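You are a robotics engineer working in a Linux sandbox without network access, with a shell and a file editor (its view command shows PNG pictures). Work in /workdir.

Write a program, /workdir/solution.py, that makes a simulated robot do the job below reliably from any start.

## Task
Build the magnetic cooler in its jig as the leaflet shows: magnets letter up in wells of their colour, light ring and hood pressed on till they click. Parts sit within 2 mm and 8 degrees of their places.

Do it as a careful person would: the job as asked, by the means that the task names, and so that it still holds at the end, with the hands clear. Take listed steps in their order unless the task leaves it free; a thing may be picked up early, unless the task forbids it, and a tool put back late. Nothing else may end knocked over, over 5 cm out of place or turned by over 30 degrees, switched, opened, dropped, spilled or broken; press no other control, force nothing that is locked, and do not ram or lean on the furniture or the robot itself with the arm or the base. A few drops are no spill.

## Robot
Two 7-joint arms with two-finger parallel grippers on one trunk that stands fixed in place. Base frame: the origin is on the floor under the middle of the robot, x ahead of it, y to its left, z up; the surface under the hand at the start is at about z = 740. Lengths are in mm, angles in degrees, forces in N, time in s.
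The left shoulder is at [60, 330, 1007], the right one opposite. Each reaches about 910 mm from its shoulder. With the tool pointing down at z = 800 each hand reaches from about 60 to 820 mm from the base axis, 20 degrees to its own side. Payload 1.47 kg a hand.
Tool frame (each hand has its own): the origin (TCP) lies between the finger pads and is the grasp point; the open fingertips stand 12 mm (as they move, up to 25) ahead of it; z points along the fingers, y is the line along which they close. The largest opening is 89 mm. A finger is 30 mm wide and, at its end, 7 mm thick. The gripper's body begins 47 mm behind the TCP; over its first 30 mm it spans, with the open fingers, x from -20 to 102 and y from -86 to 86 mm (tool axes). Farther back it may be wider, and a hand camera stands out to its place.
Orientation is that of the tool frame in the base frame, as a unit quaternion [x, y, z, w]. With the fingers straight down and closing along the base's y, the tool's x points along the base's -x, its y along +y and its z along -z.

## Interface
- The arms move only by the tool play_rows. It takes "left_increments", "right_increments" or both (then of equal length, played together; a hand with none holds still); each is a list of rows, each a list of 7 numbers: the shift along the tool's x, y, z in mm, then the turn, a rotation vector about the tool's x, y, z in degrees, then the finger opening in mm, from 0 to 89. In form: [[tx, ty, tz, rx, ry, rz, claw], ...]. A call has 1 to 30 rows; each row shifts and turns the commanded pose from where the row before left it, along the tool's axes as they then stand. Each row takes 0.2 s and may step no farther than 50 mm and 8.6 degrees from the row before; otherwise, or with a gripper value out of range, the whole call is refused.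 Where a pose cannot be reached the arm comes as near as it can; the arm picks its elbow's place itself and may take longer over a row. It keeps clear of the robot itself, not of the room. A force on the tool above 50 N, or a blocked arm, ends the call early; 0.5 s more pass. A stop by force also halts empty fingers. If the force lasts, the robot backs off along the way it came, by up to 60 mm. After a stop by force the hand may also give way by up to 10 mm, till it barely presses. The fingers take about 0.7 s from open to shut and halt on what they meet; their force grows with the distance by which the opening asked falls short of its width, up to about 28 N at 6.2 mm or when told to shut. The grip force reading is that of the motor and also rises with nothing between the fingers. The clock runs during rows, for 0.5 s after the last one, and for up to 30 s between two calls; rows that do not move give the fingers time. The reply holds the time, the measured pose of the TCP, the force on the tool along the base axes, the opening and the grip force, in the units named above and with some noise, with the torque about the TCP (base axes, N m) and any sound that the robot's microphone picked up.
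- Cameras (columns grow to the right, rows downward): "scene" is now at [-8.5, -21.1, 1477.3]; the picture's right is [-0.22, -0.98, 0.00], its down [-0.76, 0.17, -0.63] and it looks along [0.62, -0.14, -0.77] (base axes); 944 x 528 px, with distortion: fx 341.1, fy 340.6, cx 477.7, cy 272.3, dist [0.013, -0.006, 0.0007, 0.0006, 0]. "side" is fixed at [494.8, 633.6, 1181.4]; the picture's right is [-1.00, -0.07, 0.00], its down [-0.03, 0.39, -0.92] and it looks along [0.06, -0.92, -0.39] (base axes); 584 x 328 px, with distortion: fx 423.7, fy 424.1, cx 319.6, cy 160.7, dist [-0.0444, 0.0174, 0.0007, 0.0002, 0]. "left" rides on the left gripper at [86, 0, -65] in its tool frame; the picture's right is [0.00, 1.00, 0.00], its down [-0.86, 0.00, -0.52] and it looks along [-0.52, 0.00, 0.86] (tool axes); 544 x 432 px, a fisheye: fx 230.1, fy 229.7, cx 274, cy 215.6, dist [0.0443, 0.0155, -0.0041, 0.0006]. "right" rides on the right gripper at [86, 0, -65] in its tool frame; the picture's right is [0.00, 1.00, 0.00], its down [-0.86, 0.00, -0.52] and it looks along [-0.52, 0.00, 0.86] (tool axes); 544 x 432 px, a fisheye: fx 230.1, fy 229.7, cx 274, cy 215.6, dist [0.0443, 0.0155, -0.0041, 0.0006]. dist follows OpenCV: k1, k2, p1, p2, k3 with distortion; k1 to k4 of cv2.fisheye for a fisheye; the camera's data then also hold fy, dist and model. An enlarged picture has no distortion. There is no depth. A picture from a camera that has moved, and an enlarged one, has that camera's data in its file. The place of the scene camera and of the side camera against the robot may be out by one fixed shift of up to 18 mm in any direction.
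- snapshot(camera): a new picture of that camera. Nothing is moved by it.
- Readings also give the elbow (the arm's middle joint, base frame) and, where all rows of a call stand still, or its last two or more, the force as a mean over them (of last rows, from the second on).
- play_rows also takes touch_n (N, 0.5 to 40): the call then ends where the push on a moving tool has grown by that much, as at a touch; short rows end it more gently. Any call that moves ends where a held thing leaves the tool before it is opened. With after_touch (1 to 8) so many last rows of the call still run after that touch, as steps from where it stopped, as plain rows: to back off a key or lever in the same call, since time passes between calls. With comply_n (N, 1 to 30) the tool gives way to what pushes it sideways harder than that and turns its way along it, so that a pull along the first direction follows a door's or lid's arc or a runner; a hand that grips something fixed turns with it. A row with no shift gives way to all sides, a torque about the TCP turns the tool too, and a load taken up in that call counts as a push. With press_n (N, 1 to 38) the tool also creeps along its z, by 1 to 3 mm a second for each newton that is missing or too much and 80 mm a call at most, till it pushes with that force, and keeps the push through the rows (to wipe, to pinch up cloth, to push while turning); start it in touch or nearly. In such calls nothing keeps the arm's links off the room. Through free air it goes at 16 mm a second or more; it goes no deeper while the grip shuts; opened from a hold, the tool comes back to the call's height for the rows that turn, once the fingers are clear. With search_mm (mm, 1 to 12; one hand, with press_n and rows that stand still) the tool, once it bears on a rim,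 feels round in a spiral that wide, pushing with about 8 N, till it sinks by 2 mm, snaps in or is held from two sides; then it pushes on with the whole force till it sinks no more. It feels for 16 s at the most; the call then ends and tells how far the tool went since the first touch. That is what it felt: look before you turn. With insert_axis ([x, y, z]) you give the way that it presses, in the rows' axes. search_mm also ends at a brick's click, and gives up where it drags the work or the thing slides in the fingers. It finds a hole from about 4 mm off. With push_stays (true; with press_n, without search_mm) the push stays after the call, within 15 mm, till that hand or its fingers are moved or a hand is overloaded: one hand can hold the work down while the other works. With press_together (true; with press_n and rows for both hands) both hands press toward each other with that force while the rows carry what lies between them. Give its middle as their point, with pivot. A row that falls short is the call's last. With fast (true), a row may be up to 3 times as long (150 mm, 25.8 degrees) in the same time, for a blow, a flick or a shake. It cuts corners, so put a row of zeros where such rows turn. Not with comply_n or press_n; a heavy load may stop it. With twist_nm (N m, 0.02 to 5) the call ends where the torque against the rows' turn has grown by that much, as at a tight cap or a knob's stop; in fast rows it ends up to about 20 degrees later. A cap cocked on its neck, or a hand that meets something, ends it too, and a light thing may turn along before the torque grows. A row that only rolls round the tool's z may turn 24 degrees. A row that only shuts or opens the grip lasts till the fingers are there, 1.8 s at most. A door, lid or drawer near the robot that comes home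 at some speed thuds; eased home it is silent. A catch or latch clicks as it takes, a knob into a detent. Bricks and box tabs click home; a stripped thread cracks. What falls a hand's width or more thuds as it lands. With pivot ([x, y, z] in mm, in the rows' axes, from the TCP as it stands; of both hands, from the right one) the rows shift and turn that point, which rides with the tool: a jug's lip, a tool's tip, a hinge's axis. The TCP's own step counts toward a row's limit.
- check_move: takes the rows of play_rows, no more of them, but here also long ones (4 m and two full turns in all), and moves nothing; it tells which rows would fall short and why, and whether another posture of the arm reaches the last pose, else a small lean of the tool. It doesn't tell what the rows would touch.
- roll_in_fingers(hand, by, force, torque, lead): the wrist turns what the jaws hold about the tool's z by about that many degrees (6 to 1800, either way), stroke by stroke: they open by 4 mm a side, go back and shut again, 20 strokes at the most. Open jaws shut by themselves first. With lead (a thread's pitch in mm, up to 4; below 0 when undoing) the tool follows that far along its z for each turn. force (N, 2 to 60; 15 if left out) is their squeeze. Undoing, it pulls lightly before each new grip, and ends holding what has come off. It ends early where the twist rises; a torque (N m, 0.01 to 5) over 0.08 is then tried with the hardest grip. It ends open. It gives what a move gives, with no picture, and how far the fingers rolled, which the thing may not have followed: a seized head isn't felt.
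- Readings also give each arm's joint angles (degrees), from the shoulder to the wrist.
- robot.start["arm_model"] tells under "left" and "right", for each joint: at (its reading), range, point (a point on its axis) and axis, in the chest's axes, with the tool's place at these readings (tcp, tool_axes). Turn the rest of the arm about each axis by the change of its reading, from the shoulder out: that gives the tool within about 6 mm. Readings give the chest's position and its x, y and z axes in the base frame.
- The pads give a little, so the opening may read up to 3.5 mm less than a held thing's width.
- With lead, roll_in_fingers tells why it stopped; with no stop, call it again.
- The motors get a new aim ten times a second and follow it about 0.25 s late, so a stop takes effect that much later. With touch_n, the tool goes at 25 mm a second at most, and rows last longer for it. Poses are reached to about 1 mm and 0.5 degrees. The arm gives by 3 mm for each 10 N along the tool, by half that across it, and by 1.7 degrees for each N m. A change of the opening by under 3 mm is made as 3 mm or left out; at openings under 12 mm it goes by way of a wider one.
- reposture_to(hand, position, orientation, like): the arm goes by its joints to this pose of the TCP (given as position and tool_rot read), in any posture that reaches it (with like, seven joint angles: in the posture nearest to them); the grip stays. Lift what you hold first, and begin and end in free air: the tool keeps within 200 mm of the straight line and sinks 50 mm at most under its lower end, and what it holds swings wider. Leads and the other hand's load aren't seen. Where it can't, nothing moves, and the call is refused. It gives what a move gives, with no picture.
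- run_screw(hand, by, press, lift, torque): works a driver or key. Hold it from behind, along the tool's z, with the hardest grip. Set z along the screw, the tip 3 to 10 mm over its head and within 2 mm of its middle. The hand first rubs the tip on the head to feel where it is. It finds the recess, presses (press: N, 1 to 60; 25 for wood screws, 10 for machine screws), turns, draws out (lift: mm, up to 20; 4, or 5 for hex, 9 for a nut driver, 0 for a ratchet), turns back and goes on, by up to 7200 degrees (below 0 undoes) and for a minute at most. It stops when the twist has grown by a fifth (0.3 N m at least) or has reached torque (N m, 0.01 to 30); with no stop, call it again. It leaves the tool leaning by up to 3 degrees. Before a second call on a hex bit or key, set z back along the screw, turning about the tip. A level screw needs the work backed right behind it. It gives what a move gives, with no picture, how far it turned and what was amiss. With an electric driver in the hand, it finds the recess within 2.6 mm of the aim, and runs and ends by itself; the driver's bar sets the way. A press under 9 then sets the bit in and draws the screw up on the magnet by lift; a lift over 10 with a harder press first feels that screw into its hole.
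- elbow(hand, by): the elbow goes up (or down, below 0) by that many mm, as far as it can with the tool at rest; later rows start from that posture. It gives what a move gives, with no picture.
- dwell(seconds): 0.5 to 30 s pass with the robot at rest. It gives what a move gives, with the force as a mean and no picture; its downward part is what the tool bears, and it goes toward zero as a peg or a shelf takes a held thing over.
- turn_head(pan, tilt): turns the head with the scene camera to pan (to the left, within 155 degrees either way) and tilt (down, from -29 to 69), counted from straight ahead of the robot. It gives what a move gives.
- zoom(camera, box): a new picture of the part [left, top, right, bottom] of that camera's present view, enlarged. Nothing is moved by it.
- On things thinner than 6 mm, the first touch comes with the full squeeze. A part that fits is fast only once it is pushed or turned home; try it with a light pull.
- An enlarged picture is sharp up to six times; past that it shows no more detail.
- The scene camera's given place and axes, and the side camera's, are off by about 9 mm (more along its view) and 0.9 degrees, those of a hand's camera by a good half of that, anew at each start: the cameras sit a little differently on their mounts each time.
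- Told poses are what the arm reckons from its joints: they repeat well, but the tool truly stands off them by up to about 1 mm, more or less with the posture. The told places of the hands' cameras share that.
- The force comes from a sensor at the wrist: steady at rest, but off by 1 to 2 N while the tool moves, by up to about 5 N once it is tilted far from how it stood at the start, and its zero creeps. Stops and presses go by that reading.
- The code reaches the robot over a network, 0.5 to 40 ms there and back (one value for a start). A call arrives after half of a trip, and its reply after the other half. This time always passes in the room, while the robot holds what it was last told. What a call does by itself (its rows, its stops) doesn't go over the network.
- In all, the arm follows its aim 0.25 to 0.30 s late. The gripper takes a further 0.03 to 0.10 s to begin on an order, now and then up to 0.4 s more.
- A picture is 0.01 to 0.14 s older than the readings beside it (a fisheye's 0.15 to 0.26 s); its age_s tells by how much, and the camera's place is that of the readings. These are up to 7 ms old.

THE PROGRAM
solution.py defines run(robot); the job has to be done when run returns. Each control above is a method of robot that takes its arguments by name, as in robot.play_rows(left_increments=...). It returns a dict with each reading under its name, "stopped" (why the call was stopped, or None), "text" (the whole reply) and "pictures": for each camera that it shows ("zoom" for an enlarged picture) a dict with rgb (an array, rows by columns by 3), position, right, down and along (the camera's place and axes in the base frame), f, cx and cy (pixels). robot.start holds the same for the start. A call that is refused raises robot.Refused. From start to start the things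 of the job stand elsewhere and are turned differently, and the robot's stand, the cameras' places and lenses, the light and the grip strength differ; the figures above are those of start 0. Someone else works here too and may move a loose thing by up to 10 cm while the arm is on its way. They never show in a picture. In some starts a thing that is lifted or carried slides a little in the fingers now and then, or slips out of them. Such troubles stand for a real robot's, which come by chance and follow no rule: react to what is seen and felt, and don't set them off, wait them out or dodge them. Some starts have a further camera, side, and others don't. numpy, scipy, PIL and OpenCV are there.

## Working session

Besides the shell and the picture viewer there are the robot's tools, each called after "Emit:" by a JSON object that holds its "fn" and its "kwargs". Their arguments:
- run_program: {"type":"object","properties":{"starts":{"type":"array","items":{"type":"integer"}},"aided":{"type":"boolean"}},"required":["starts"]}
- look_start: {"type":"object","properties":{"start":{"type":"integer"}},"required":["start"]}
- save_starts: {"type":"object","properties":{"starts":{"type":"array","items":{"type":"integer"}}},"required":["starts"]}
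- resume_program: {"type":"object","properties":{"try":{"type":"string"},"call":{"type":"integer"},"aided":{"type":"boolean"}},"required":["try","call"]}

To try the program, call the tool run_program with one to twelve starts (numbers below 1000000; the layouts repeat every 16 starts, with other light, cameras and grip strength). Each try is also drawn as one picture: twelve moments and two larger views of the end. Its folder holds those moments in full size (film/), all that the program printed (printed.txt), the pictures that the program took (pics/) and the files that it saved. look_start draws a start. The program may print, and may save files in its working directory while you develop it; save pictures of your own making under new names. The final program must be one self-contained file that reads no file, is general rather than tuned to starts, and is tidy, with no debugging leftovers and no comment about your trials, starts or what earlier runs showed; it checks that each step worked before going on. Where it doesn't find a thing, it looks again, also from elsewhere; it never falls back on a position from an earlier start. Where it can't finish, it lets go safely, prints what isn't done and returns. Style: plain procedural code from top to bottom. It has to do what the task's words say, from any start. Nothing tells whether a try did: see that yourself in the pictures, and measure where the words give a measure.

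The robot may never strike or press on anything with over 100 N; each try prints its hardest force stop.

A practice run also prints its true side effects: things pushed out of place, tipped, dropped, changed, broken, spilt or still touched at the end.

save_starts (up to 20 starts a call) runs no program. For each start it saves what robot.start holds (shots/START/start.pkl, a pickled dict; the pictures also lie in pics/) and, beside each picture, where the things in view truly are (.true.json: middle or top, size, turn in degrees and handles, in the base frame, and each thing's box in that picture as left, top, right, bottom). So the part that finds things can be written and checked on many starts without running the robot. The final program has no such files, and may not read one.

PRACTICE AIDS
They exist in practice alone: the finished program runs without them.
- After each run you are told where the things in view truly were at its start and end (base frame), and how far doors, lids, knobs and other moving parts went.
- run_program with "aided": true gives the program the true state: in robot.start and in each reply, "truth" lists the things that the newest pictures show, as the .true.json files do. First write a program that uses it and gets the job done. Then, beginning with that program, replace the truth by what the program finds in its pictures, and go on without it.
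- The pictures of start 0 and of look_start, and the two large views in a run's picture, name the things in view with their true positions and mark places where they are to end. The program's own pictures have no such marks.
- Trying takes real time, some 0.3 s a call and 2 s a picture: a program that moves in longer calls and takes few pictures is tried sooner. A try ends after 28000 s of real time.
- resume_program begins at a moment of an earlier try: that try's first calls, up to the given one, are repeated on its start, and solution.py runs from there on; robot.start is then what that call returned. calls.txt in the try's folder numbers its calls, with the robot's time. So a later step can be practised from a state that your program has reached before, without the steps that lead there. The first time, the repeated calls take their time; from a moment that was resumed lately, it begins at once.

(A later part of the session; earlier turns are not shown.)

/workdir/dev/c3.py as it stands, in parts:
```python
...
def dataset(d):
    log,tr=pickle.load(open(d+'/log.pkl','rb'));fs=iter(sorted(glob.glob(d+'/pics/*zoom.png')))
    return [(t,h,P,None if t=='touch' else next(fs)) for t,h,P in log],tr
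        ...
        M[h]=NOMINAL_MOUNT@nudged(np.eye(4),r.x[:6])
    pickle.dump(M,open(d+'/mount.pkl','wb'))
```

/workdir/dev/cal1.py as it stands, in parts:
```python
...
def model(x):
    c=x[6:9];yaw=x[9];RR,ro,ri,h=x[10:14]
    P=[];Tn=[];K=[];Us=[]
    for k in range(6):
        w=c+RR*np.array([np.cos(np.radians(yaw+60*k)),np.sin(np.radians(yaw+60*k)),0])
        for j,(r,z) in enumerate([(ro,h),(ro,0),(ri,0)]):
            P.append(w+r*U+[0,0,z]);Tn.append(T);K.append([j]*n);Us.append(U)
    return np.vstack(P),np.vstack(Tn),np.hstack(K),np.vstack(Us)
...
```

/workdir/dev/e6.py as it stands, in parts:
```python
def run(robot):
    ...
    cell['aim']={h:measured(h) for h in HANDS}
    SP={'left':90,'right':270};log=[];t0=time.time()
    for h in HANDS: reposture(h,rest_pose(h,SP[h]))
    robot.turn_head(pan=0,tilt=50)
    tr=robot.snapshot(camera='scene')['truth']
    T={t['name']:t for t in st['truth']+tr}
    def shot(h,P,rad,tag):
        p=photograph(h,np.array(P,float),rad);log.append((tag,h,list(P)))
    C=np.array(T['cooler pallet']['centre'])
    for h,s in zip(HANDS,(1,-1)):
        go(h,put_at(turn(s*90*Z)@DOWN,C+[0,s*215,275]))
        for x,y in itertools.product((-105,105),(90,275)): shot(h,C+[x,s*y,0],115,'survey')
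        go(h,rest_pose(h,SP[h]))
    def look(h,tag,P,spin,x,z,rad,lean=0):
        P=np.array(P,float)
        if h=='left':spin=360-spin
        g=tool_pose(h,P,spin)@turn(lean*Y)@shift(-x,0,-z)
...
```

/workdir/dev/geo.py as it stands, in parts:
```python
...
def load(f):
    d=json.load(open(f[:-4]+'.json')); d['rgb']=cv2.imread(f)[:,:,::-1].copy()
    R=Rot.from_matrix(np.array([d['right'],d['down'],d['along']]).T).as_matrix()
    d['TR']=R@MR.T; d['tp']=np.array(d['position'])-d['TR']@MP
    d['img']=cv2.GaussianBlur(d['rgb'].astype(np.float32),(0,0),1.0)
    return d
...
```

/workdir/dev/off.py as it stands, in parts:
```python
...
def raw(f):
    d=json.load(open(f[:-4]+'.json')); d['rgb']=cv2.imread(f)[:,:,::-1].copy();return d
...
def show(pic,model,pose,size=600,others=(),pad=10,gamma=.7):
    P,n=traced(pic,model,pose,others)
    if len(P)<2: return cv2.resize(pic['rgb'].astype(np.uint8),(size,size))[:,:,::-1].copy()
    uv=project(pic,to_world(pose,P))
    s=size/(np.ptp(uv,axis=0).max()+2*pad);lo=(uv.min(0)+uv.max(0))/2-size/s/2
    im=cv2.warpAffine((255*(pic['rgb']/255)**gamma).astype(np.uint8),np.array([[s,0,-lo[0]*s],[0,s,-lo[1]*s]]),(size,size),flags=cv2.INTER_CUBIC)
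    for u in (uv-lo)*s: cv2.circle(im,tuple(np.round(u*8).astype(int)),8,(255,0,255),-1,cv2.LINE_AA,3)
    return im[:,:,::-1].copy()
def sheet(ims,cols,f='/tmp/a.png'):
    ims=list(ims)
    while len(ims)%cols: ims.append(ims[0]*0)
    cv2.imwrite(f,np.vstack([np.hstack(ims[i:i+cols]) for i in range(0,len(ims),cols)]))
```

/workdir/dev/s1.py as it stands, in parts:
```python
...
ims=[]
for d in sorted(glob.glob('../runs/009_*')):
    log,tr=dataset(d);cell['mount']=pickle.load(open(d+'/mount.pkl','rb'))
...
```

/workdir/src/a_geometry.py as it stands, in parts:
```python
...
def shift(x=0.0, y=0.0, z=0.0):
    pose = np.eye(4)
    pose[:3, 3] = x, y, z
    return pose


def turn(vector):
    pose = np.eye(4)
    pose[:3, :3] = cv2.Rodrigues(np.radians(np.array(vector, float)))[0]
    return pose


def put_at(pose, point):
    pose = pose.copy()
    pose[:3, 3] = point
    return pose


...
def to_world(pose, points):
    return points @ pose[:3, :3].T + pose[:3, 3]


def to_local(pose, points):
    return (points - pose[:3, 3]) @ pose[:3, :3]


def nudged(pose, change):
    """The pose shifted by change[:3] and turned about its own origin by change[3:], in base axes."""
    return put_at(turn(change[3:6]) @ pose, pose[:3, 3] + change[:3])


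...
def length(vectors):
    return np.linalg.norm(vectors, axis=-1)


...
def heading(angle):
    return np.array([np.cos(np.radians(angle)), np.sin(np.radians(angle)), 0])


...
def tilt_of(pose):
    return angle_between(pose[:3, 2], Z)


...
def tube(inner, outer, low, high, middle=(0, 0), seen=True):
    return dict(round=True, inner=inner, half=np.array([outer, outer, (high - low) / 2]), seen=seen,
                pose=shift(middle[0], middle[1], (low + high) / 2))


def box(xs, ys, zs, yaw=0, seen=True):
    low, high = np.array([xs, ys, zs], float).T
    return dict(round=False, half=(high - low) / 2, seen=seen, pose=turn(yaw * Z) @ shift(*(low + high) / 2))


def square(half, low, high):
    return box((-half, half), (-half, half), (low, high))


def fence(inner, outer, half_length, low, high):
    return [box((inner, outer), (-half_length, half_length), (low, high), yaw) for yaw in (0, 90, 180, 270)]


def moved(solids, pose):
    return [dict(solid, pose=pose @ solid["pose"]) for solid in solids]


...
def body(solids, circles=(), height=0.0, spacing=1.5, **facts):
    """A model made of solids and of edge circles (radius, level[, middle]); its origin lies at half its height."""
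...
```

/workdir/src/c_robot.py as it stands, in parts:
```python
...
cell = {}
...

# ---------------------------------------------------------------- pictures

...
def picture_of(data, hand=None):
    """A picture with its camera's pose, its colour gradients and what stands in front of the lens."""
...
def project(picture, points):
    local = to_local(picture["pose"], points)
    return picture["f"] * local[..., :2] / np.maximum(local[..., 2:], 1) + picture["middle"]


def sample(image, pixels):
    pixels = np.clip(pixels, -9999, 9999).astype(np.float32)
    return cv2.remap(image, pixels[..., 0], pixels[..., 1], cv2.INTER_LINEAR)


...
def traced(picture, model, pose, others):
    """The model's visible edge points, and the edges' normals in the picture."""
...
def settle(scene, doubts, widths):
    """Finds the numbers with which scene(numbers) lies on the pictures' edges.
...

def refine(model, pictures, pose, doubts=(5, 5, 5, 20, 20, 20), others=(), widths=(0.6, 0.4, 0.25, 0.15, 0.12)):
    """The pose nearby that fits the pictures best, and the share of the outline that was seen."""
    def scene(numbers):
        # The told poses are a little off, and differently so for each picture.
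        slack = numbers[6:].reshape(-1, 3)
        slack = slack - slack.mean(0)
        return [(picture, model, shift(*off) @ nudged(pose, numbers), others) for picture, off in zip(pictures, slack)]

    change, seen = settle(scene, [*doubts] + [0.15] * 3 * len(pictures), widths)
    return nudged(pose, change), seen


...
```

```bash
cd /workdir; python - <<'E'
s=open('src/c_robot.py').read()
i=s.index('# ---------------------------------------------------------------- pictures')
open('src/c_robot.py','w').write(s[:i].rstrip('\n')+'\n')
open('src/d_pictures.py','w').write('\n\n'+s[i:])
s=open('src/d_pictures.py').read()
i=s.index('def refine(')
s=s[:i]+'''def refine(model, pictures, pose, doubts, others=(), blur=0.6, axes=np.eye(3)):
    """The pose nearby that fits the pictures best, and the share of the outline that was seen."""
    def posed(numbers):
        return nudged(pose, np.r_[axes @ numbers[:3], axes @ numbers[3:6]])

    def scene(numbers):
        # The told poses are a little off, and differently so for each picture.
        slack = numbers[6:].reshape(-1, 3)
        slack = slack - slack.mean(0)
        return [(picture, model, shift(*off) @ posed(numbers), others) for picture, off in zip(pictures, slack)]

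    change, seen = settle(scene, [*doubts] + [0.15] * 3 * len(pictures), narrowing(blur))
    return posed(change), seen


def narrowing(blur):
    return np.geomspace(blur, 0.12, int(np.log(blur / 0.12) / 0.36) + 1)


def edge_field(picture, blur):
    """Edge strength, levelled, as a complex number that points at twice the angle of the edge's normal."""
    slope = picture["slopes"][0] + 1j * picture["slopes"][1]
    energy = (np.abs(slope) ** 2).sum(-1)
    field = (slope ** 2).sum(-1) / (cv2.dilate(energy, np.ones((5, 5))) + (3 * picture["grain"]) ** 2)
    return (cv2.GaussianBlur(field.real, (0, 0), blur) + 1j * cv2.GaussianBlur(field.imag, (0, 0), blur)).astype(np.complex64)


def best_fit(model, pictures, guesses, shifts, doubts, others=(), tries=4):
    """Tries every guess with every shift, and refines the most promising ones."""
    fields = [edge_field(picture, 0.45 * model["step"] * picture["f"] / to_local(picture["pose"], guesses[0][:3, 3])[2])
              for picture in pictures]
    ranked = []
    for pose in guesses:
        scores = np.zeros(len(shifts))
        for picture, field in zip(pictures, fields):
            points, normals = traced(picture, model, shift(z=shifts[:, 2].max()) @ pose, others)
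            some = np.linspace(0, len(points) - 1, min(len(points), 100)).astype(int)
            pixels = np.rint(project(picture, to_world(pose, points[some]) + shifts[:, None])).astype(int)
            found = field[pixels[..., 1].clip(0, field.shape[0] - 1), pixels[..., 0].clip(0, field.shape[1] - 1)]
            scores += (found @ ((normals[some] @ [1, -1j]) ** 2).astype(np.complex64)).real / (len(some) + 10)
        for _ in range(tries if len(guesses) < tries else 1):
            best = scores.argmax()
            ranked.append((scores[best], shift(*shifts[best]) @ pose))
            scores[length(shifts - shifts[best]) < 1.6 * model["step"]] = -1
    ranked.sort(key=lambda entry: -entry[0])
    fits = [refine(model, pictures, pose, doubts, others, 0.6 * model["step"]) for _, pose in ranked[:tries]]
    return max(fits, key=lambda fit: fit[1])


def lattice(reach, step, levels=(0,)):
    ticks = np.arange(-round(reach / step), round(reach / step) + 1) * step
    return np.array([p for p in itertools.product(ticks, ticks, levels) if np.hypot(p[0], p[1]) <= reach + step / 2])
'''
open('src/d_pictures.py','w').write(s)
E
cat > src/b_parts.py <<'E'


# ---------------------------------------------------------------- the parts

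TABLE_LEVEL = 740.0
PALLET_THICKNESS = 12.0
PALLET_HALF = np.array([160.0, 310.0])
JIG_HEIGHT = 12.0
WELLS = [19 * heading(angle) for angle in range(0, 360, 60)]

# From the middle of the pallet's top, x away from the robot: the pallet and the table, then the room left to
# the leaflet behind the pallet and to the neighbouring work place on its left.
BENCH = [box((-160, 160), (-310, 310), (-PALLET_THICKNESS, 0)), box((-900, 900), (-900, 900), (-99, -PALLET_THICKNESS))]
KEEP_OUT = [*moved([box((0, 200), (-330, 500), (0, 330))], shift(182, 0, -12) @ turn(33 * Y)),
            box((-220, 500), (368, 900), (-12, 125))]

# The shell in its jig, from the shell's floor. The wells are red and blue in turn.
SHELL = body([tube(0, 50, -JIG_HEIGHT, 0, seen=False), *fence(9.3, 10.8, 4, 0, 4),
              *[tube(6.3, 7.6, 0, 3.5, well) for well in WELLS], *[tube(6.8, 7.6, 3.5, 4, well) for well in WELLS]],
             [(29.95, 0), (49.9, 0)]
             + [(*circle, well) for well in WELLS for circle in ((7.62, 4), (6.3, 3.5), (7.62, 0), (6.3, 0))], step=1.0)

# width: between the fingers. band: the middle of what they bear on, above the foot. step: of the search in pictures.
# looks: the turn after which a part looks the same, 0 for any. key: the same for fitting its seat.
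# seat: the level of its foot above the shell's floor. sinks: how far it goes into its seat.
# holds: where the part may sit for fitting, as its offset along the tool's x and the fingertips' level above its foot.
MAGNET = body([tube(0, 6, 0.7, 10), tube(0, 5.3, 0, 0.7)], [(6, 10), (6, 0.7), (5.3, 0)], 10, 0.7,
              width=12, band=5, step=1.0, looks=0, key=0, seat=0, sinks=4, holds=((0, 4.9), (11.6, 4.9), (-11.6, 4.9)))
PARTS = {
    "red magnet": MAGNET,
    "blue magnet": MAGNET,
    "copper block": body([square(9, 0, 10), *fence(7.8, 9, 9, 10, 12)], [], 12, 1.0,
                         width=18, band=6, step=1.2, looks=90, key=90, seat=0, sinks=4, holds=((0, 8.2),)),
    "cooling tile": body([square(7.5, 0, 4)], [], 4, 0.8,
                         width=15, band=2, step=1.0, looks=90, key=90, seat=10, sinks=2, holds=((0, 1.2),)),
    "light ring": body([tube(26.85, 30, 1, 8), tube(27.7, 30, 0, 1), tube(25.9, 28.1, 8, 11.2), tube(25.9, 27.25, 11.2, 12)],
                       [(25.9, 12), (27.25, 12), (28.1, 11.2), (28.1, 8), (30.05, 8), (30.05, 0), (26.85, 1), (25.9, 8)],
                       12, 2.5, width=60, band=4, step=1.6, looks=0, key=0, seat=0, sinks=4, holds=((0, 1.8),)),
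    "heat sink": body([tube(0, 22, 2.5, 4.4), tube(0, 7, 4.4, 13.2, seen=False), tube(0, 2, 13.2, 20),
                       *fence(7.8, 11, 11, 0, 2.5),
                       *[box((7, 22), (-0.5, 0.5), (4.4, 12.5), yaw) for yaw in range(0, 360, 15)]],
                      [(22.05, 2.65), (21.9, 4.4), (6.75, 13.45), (2.02, 20), (1, 21)],
                      21, 3.0, width=44, band=7.5, step=1.6, looks=15, key=90, seat=11.5, sinks=2.5, holds=((0, 3.0),)),
    "ring fan": body([tube(20.6, 22, 0, 8), tube(2.25, 9, 0, 8, seen=False)],
                     [(22, 8), (22, 0), (20.6, 8), (9, 8), (2.25, 8)],
                     8, 1.5, width=44, band=4, step=1.6, looks=0, key=0, seat=25, sinks=7.5, holds=((0, 1.5),)),
    "grille hood": body([tube(26.4, 30, 0, 28), tube(0, 6.8, 26, 28), *[tube(r, r + 1.95, 26, 28) for r in (10.5, 15.5, 20.5)],
                         *[box((6.8, 26.4), (-1, 1), (26, 28), yaw) for yaw in range(0, 360, 60)]],
                        [(30, 0)] + [(r, 28) for r in (6.8, 10.5, 12.45, 15.5, 17.45, 20.5, 22.45, 26.4, 30)],
                        28, 3.0, width=60, band=14, step=1.6, looks=60, key=60, seat=8, sinks=4, holds=((0, 9.0),)),
}
E
cat >> src/a_geometry.py <<'E'


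def foot_of(model, pose):
    return to_world(pose, model["points"])[:, 2].min()
E
cat > dev/f1.py <<'E'
from c3 import *
def resting(model,point,level,tilts):
    out=[]
    for tilt in tilts:
        ways=np.linspace(0,360,max(1,round(360*np.sin(np.radians(tilt))/12)),endpoint=False)
        looks=model['looks']
        spins=np.linspace(0,looks,max(3,looks//10),endpoint=False) if looks and (tilt%180==0 or looks<90) else [0]
        for way,spin in itertools.product(ways,spins):
            p=turn(way*Z)@turn(tilt*X)@turn(spin*Z)
            out.append(put_at(p,[*point[:2],level-foot_of(model,p)]))
    return out
ims=[];rng=np.random.default_rng(0)
for d in sorted(glob.glob('../runs/009_*')):
    log,tr=dataset(d);cell['mount']=pickle.load(open(d+'/mount.pkl','rb'))
    C=[t for t in tr if t['name']=='cooler pallet'][0]['centre'];bench=moved(BENCH[:1],shift(*C)@shift(z=-.5))
    for key,g in itertools.groupby([l for l in log if l[0] not in('cal','survey','touch')],key=lambda l:(l[0],l[1],tuple(l[2]))):
        name,h,P=key;model=PARTS.get(name,MAGNET);pics=[picture_of(raw(l[3]),h) for l in g][:2]
        t=[t for t in tr if tuple(t.get('centre',()))==P][0]
        Q=np.array(P)+np.r_[rng.uniform(-4,4,2),0];t0=time.time()
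        sh=lattice(7*model['step'],model['step'],(0,-12))
        pose,seen=best_fit(model,pics,resting(model,Q,752,[0]),sh,(5,5,5,20,20,20),bench)
        o=f"{d[-3:]} {name:12s} T{t['tilt']:3.0f} flat {seen:.2f} {pose[:3,3]-P} t{tilt_of(pose):.1f} {time.time()-t0:.1f}s"
        if t['tilt']>8:
            t0=time.time()
            pose,seen=best_fit(model,pics,resting(model,Q,752,range(10,181,10) if model['width']<20 else range(8,50,8)),sh,(5,5,5,20,20,20),bench,tries=10)
            o+=f" | wide {seen:.2f} {pose[:3,3]-P} t{tilt_of(pose):.1f} {time.time()-t0:.1f}s"
        if t['tilt']>8 or seen<.6: ims+=[show(p,model,pose,300,bench) for p in pics]
        print(o)
sheet(ims,6)
E
cd dev; python f1.py
```

```text
Traceback (most recent call last):
  File "/workdir/dev/f1.py", line 15, in <module>
    C=[t for t in tr if t['name']=='cooler pallet'][0]['centre'];bench=moved(BENCH[:1],shift(*C)@shift(z=-.5))
      ~~~~~~~~~~~~~~~~~~~~~~~~~~~~~~~~~~~~~~~~~~~~~^^^
IndexError: list index out of range
```

```bash
cd /workdir/dev; sed -i "s/C=\[t for t in tr if t\['name'\]=='cooler pallet'\]\[0\]\['centre'\]/C=np.mean([l[2] for l in log if l[0]=='survey'],0)/" f1.py; python f1.py
```

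```text
rt0 disc magnet  T  0 flat 0.80 [-0.41  0.7  -0.56] t0.6 0.1s
rt0 disc magnet  T 90 flat 0.28 [-0.25  0.61 -2.29] t1.8 0.1s | wide 0.82 [-0.29  0.09 -0.79] t92.2 1.6s
rt0 copper block T 42 flat 0.33 [-0.75  0.34 -2.27] t34.3 0.2s | wide 0.42 [-0.1   0.32 -0.74] t35.4 1.9s
rt0 cooling tile T  0 flat 0.84 [ 0.64  0.46 -0.38] t0.8 0.2s
rt0 heat sink    T  0 flat 0.75 [ 0.57  0.38 -0.03] t0.1 0.4s
rt0 ring fan     T  0 flat 0.98 [0.4  0.26 0.34] t0.1 0.2s
rt0 light ring   T  0 flat 0.78 [ 0.27  0.33 -0.28] t0.1 0.2s
rt0 grille hood  T 18 flat 0.82 [ 0.24 -0.27 -0.12] t17.9 0.3s | wide 0.82 [ 0.24 -0.27 -0.12] t17.9 3.8s
t15 disc magnet  T  0 flat 0.92 [ 0.46  0.51 -0.51] t1.1 0.1s
t15 disc magnet  T  0 flat 0.95 [ 0.48  0.51 -0.4 ] t1.4 0.1s
t15 ring fan     T  2 flat 0.98 [0.7  0.29 0.12] t2.5 0.2s
t15 copper block T 54 flat 0.23 [-0.58 -2.46  8.22] t16.3 0.2s | wide 0.61 [ 0.81 -0.83 -0.49] t123.8 1.9s
t15 cooling tile T  0 flat 0.52 [ 1.58 -1.6  -2.15] t2.1 0.1s
t15 heat sink    T 39 flat 0.20 [-0.85  0.3   0.6 ] t3.6 0.4s | wide 0.71 [ 0.41 -0.3  -0.46] t38.6 3.6s
t15 light ring   T  0 flat 0.78 [ 0.47 -0.27 -0.3 ] t0.1 0.2s
t15 grille hood  T  0 flat 0.82 [ 0.2  -0.37  0.47] t0.2 0.3s
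rt2 disc magnet  T  0 flat 0.92 [-0.27  0.5  -0.31] t1.3 0.1s
rt2 disc magnet  T  0 flat 0.89 [-0.24  0.76 -0.72] t1.0 0.1s
rt2 copper block T  0 flat 0.65 [-0.2   0.49 -0.53] t5.0 0.2s
rt2 cooling tile T  0 flat 0.63 [-0.49  0.27 -0.2 ] t6.1 0.1s
rt2 heat sink    T  0 flat 0.76 [-0.2   0.26  0.05] t0.3 0.4s
rt2 ring fan     T  0 flat 0.97 [-0.43  0.28  0.05] t0.2 0.2s
rt2 light ring   T  0 flat 0.79 [-0.09  0.17 -0.21] t0.3 0.2s
rt2 grille hood  T  0 flat 0.83 [-0.28  0.26  0.33] t0.3 0.3s
rt9 disc magnet  T  0 flat 0.91 [ 0.13  0.16 -0.37] t0.8 0.1s
rt9 disc magnet  T  0 flat 0.85 [ 0.17 -0.28 -0.58] t0.9 0.1s
rt9 disc magnet  T 90 flat 0.30 [ 0.83  0.59 -2.67] t17.3 0.1s | wide 0.72 [ 0.43  0.26 -0.25] t91.8 1.8s
rt9 copper block T  6 flat 0.65 [ 0.45  0.33 -0.16] t5.9 0.2s
rt9 cooling tile T  0 flat 0.46 [ 1.39  1.22 -1.96] t2.3 0.2s
rt9 light ring   T  0 flat 0.73 [-0.05  0.31 -0.44] t0.1 0.2s
rt9 heat sink    T 27 flat 0.75 [-0.11  0.18 -0.34] t27.2 0.4s | wide 0.75 [-0.11  0.19 -0.33] t27.2 3.6s
rt9 ring fan     T  0 flat 0.00 [ -0.07   8.64 -12.  ] t0.0 0.1s
rt9 grille hood  T  0 flat 0.85 [-0.03 -0.02  0.05] t0.2 0.3s
```

View /tmp/a.png

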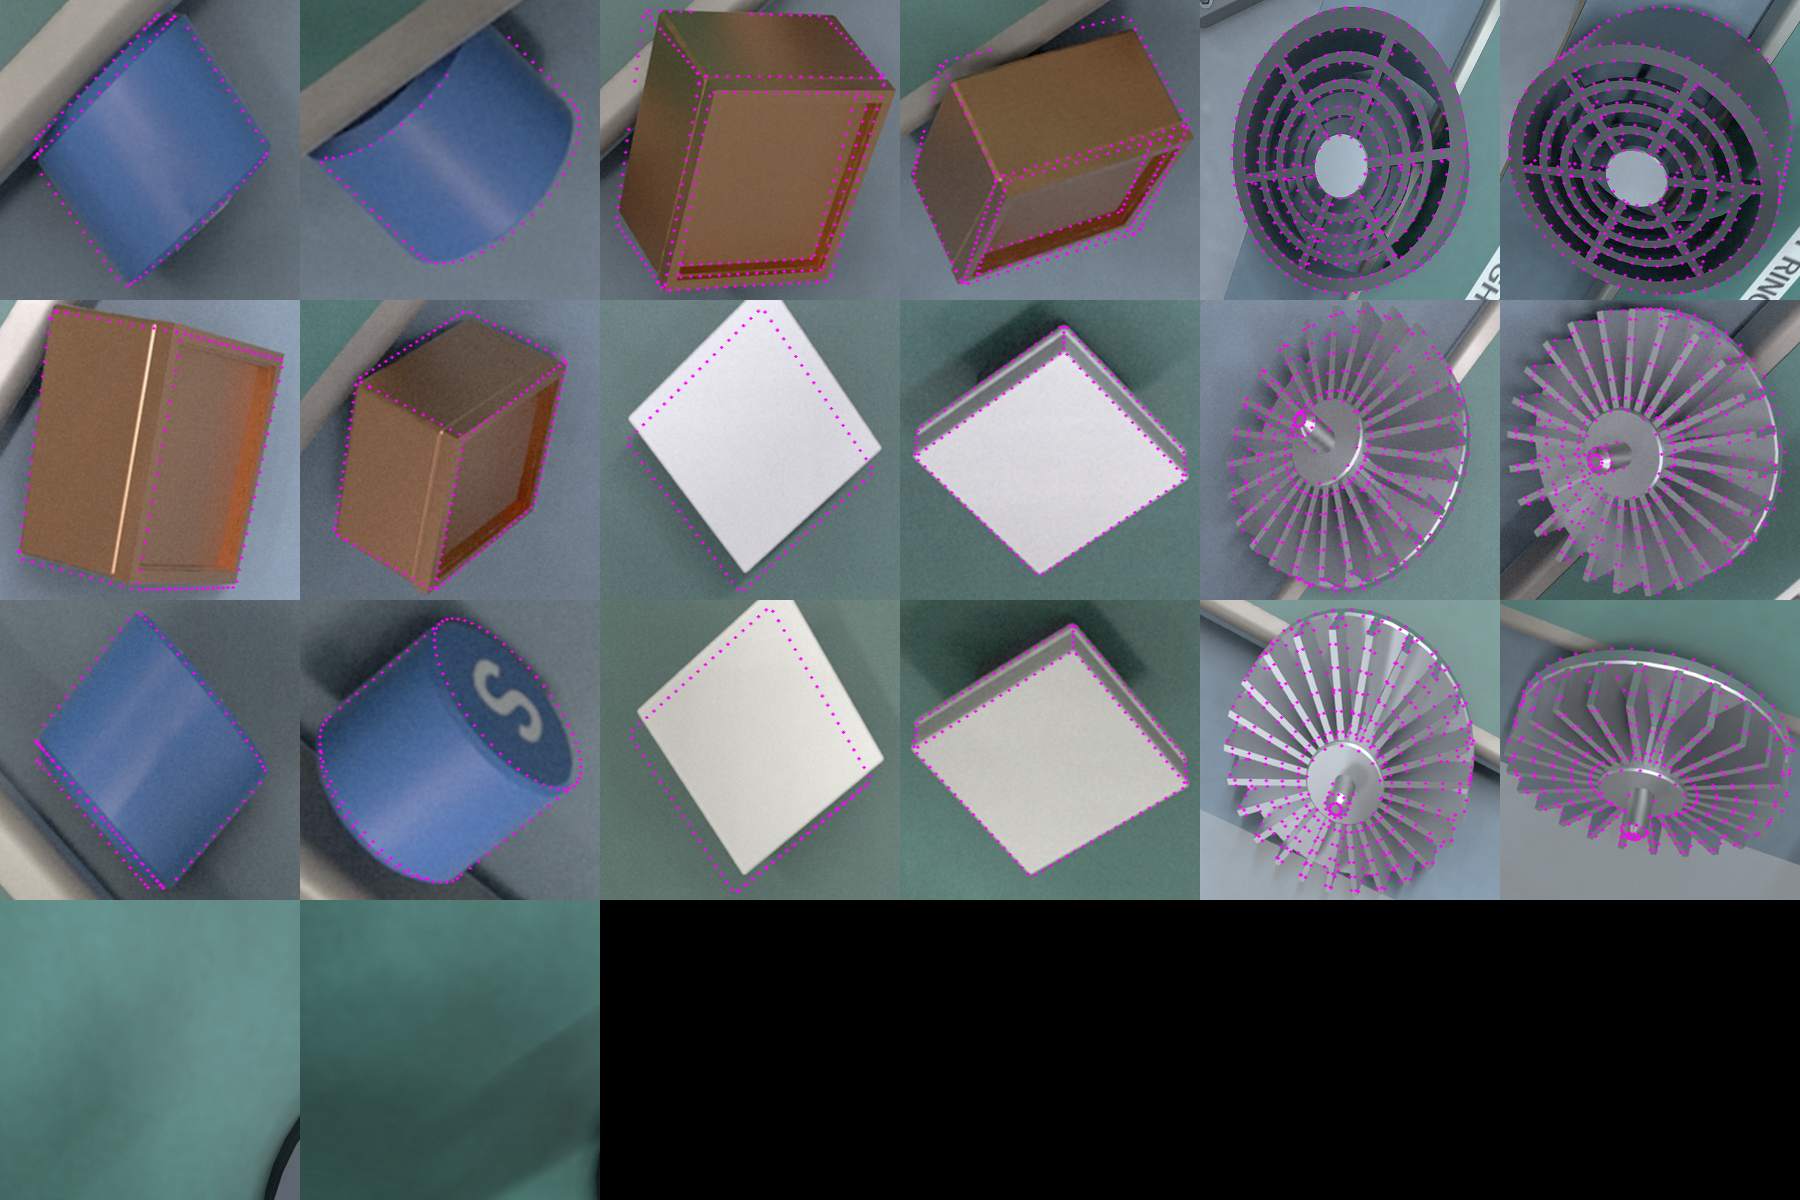

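```bash
cd /workdir/dev; cat > f2.py <<'E'
from c3 import *
ims=[]
for d in sorted(glob.glob('../runs/009_*'))[2:]:
    log,tr=dataset(d);cell['mount']=pickle.load(open(d+'/mount.pkl','rb'));done=set()
    for key,g in itertools.groupby([l for l in log if l[0] in('disc magnet','copper block','cooling tile')],key=lambda l:(l[0],l[1],tuple(l[2]))):
        name,h,P=key;model=PARTS.get(name,MAGNET);pics=[picture_of(raw(l[3]),h) for l in g][:2]
        if name in done: continue
        done.add(name)
        t=[t for t in tr if tuple(t.get('centre',()))==P][0]
        pose,seen=refine(model,pics,put_at(turn(t['yaw']*Z),P),(5,5,5,20,20,20))
        print(name,t['tilt'],pose[:3,3]-P,tilt_of(pose),seen)
        ims+=[show(p,model,pose,450) for p in pics]
sheet(ims,4)
E
python f2.py
```

```text
disc magnet 0 [-0.27  0.5  -0.31] 1.3003174560086426 0.9175901996930033
copper block 0 [-0.17  0.5  -0.58] 5.045436954723061 0.6647441065236391
cooling tile 0 [-0.22  0.37 -0.64] 0.5248869647965342 0.852570483031164
disc magnet 0 [ 0.13  0.17 -0.38] 0.8539788598373257 0.9138048524779739
copper block 6 [ 0.45  0.33 -0.16] 5.912477452076786 0.6475624909751956
cooling tile 0 [ 0.18  0.39 -0.41] 1.0573699567413348 0.8770519381777561
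```

View /tmp/a.png

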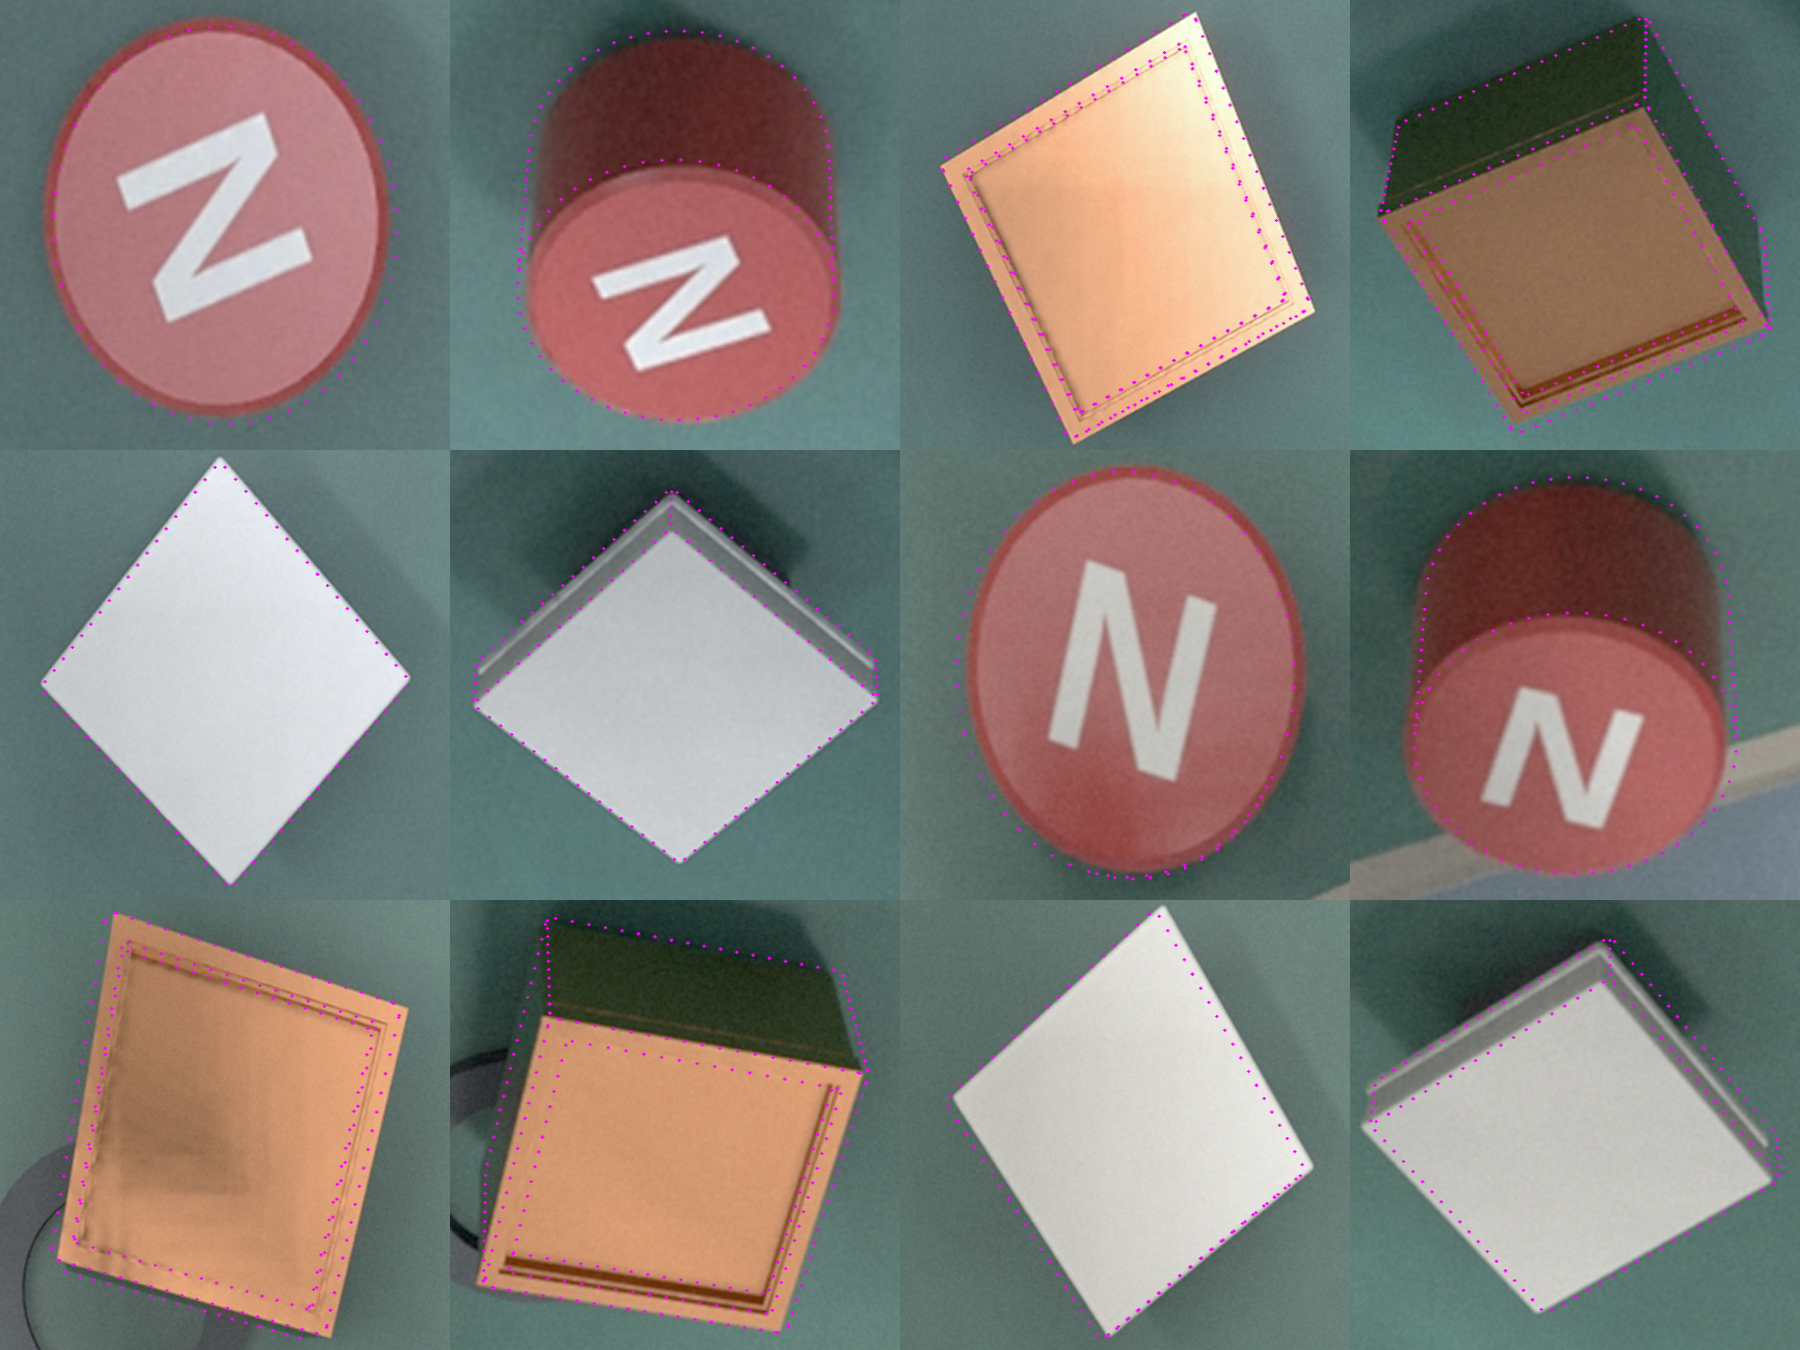

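```bash
cd /workdir/dev; cat > f3.py <<'E'
from c3 import *
import off
D={}
for d in sorted(glob.glob('../runs/009_*')):
    log,tr=dataset(d);cell['mount']=pickle.load(open(d+'/mount.pkl','rb'))
    C=np.mean([l[2] for l in log if l[0]=='survey'],0);bench=moved(BENCH[:1],shift(*C)@shift(z=-1))
    for key,g in itertools.groupby([l for l in log if l[0] in('disc magnet','copper block','cooling tile')],key=lambda l:(l[0],l[1],tuple(l[2]))):
        name,h,P=key;t=[t for t in tr if tuple(t.get('centre',()))==P][0]
        if t['tilt']<10: D.setdefault(name,[]).append(([picture_of(raw(l[3]),h) for l in g][:2],t,bench))
orig=off.edges_across
def make(power):
  def edges_across(picture, pixels, normals, reach):
    steps = np.arange(-np.ceil(reach), np.ceil(reach) + 1)
    lines = pixels[:, None] + steps[:, None] * normals[:, None]
    along = normals[:, ::-1] * [-1, 1]
    dx, dy = (sum(sample(slope, lines + k * along[:, None]) for k in (-2.5, 0, 2.5)) / 3 for slope in picture["slopes"])
    across, askew = (length(dx * way[:, None, :1] + dy * way[:, None, 1:]) for way in (normals, along))
    before, peak, after = across[:, :-2], across[:, 1:-1], across[:, 2:]
    found = (peak > before) & (peak >= after) & (peak > 2.5 * askew[:, 1:-1])
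    offsets = steps[1:-1] + found * 0.5 * (after - before) / np.maximum(2 * peak - before - after, 1e-6)
    peak=peak*found
    return offsets, np.clip(peak / picture["grain"] / 2.5 - 0.5, 0, 1)*(peak/(peak.max(1,keepdims=True)+1e-6))**power
  return edges_across
def test(name,label,model):
    R=[];rng=np.random.default_rng(1)
    for pics,t,b in D[name]:
      for k in range(4):
        P=np.array(t['centre']);pose,seen=refine(model,pics,nudged(put_at(turn(t['yaw']*Z),P),rng.normal(size=6)*[.4,.4,.4,3,3,3]),(5,5,5,20,20,20),b)
        R.append([*(pose[:3,3]-P),abs(tilt_of(pose)-t['tilt']),seen])
    R=np.array(R);print(label,'dz',R[:,2].mean().round(2),'tilt',R[:,3].mean().round(2),R[:,3].max().round(2),'seen',R[:,4].mean().round(3),R[:,4].min().round(2))
for pw in(0,.5,1):
    off.edges_across=make(pw);print('power',pw)
    for c in(.4,.7): test('disc magnet',f'mag {c}',body([tube(0,6,c,9.6),tube(0,6-c,0,c),tube(0,5.6,9.6,10)],[(6,9.6),(6,c),(6-c,0)],10,.7))
    for c in(0.01,.4,.7): test('copper block',f'block {c}',body([square(9,c,12)],[],12,1.))
    for c in(0.01,.2,.4): test('cooling tile',f'tile {c}',body([square(7.5,c,4)],[],4,.8))
E
python f3.py
```

```text
power 0
mag 0.4 dz -0.07 tilt 0.88 1.1 seen 0.905 0.82
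mag 0.7 dz 0.06 tilt 0.41 0.62 seen 0.932 0.84
block 0.01 dz -1.68 tilt 1.42 3.0 seen 0.755 0.67
block 0.4 dz -1.62 tilt 1.27 4.1 seen 0.763 0.67
block 0.7 dz -1.6 tilt 1.31 3.65 seen 0.746 0.67
tile 0.01 dz -0.44 tilt 0.74 1.05 seen 0.85 0.82
tile 0.2 dz -0.31 tilt 0.55 0.86 seen 0.901 0.88
tile 0.4 dz -0.19 tilt 0.42 0.75 seen 0.939 0.94
power 0.5
mag 0.4 dz -0.07 tilt 0.89 1.11 seen 0.847 0.79
mag 0.7 dz 0.05 tilt 0.39 0.61 seen 0.875 0.8
block 0.01 dz -0.51 tilt 0.71 1.17 seen 0.79 0.76
block 0.4 dz -0.52 tilt 0.48 0.84 seen 0.797 0.74
block 0.7 dz -0.41 tilt 0.26 0.42 seen 0.816 0.77
tile 0.01 dz -0.43 tilt 0.74 1.05 seen 0.851 0.82
tile 0.2 dz -0.31 tilt 0.55 0.86 seen 0.901 0.88
tile 0.4 dz -0.19 tilt 0.42 0.75 seen 0.939 0.94
power 1
mag 0.4 dz -0.08 tilt 0.9 1.13 seen 0.805 0.71
mag 0.7 dz 0.04 tilt 0.39 0.61 seen 0.834 0.75
block 0.01 dz -0.72 tilt 1.13 1.84 seen 0.727 0.57
block 0.4 dz -0.73 tilt 1.13 1.88 seen 0.733 0.58
block 0.7 dz -0.72 tilt 1.14 1.86 seen 0.722 0.58
tile 0.01 dz -0.44 tilt 0.74 1.05 seen 0.85 0.82
tile 0.2 dz -0.31 tilt 0.55 0.86 seen 0.901 0.88
tile 0.4 dz -0.19 tilt 0.42 0.75 seen 0.939 0.94
```

```bash
cd /workdir/dev; python - <<'E'
s=open('f3.py').read();s=s[:s.index('for pw in')];open('f3.py','w').write(s)
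E
cat > f4.py <<'E'
from f3 import *
for pw in(.35,.5,.7):
    off.edges_across=make(pw);print('power',pw)
    for c in(.7,1.0):
        test('copper block',f'plain {c}',body([square(9,c,12)],[],12,1.))
        test('copper block',f'pocket {c}',body([square(9,c,10),*fence(7.8,9,9,10,12)],[],12,1.))
        test('copper block',f'pocket2 {c}',body([square(9,c,10),*fence(7.8,9,9,10,11.5),*fence(8.3,9,9,11.5,12)],[],12,1.))
off.edges_across=make(.5)
for c in(.4,.55,.7): test('cooling tile',f'tile {c}',body([square(7.5,c,4)],[],4,.8))
for top in(11.5,11.75,12): test('copper block',f'plain top{top}',body([square(9,.7,top)],[],12,1.))
m=body([square(9,.7,12)],[],12,1.);ims=[]
for pics,t,b in D['copper block']:
    pose,_=refine(m,pics,put_at(turn(t['yaw']*Z),t['centre']),(5,5,5,20,20,20))
    pose,_=refine(m,pics[1:],pose,(1,1,1,.1,.1,.1),blur=.2)
    ims.append(show(pics[1],m,pose,800,gamma=.5))
sheet(ims,2)
E
python f4.py
```

```text
power 0.35
plain 0.7 dz -0.41 tilt 0.25 0.42 seen 0.819 0.77
pocket 0.7 dz -0.18 tilt 1.99 4.57 seen 0.648 0.64
pocket2 0.7 dz -1.11 tilt 4.15 5.49 seen 0.526 0.51
plain 1.0 dz -0.5 tilt 1.17 2.03 seen 0.775 0.69
pocket 1.0 dz -0.05 tilt 1.06 5.53 seen 0.655 0.62
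pocket2 1.0 dz -1.02 tilt 4.51 5.47 seen 0.523 0.51
power 0.5
plain 0.7 dz -0.41 tilt 0.26 0.42 seen 0.816 0.77
pocket 0.7 dz -0.21 tilt 0.62 0.9 seen 0.665 0.64
pocket2 0.7 dz -1.15 tilt 3.7 5.51 seen 0.519 0.5
plain 1.0 dz -0.45 tilt 0.94 2.03 seen 0.783 0.69
pocket 1.0 dz -0.06 tilt 0.46 0.62 seen 0.659 0.63
pocket2 1.0 dz -1.05 tilt 4.09 5.47 seen 0.516 0.5
power 0.7
plain 0.7 dz -0.58 tilt 0.69 1.8 seen 0.768 0.58
pocket 0.7 dz -0.21 tilt 0.65 0.9 seen 0.659 0.63
pocket2 0.7 dz -1.46 tilt 2.81 5.52 seen 0.491 0.41
plain 1.0 dz -0.39 tilt 0.7 2.03 seen 0.791 0.69
pocket 1.0 dz -0.06 tilt 0.48 0.62 seen 0.653 0.63
pocket2 1.0 dz -1.42 tilt 2.82 5.55 seen 0.488 0.41
tile 0.4 dz -0.19 tilt 0.42 0.75 seen 0.939 0.94
tile 0.55 dz -0.1 tilt 0.32 0.6 seen 0.936 0.93
tile 0.7 dz -0.03 tilt 0.28 0.51 seen 0.91 0.89
plain top11.5 dz 0.08 tilt 1.29 2.02 seen 0.77 0.71
plain top11.75 dz -0.11 tilt 0.44 2.05 seen 0.805 0.69
plain top12 dz -0.41 tilt 0.26 0.42 seen 0.816 0.77
```

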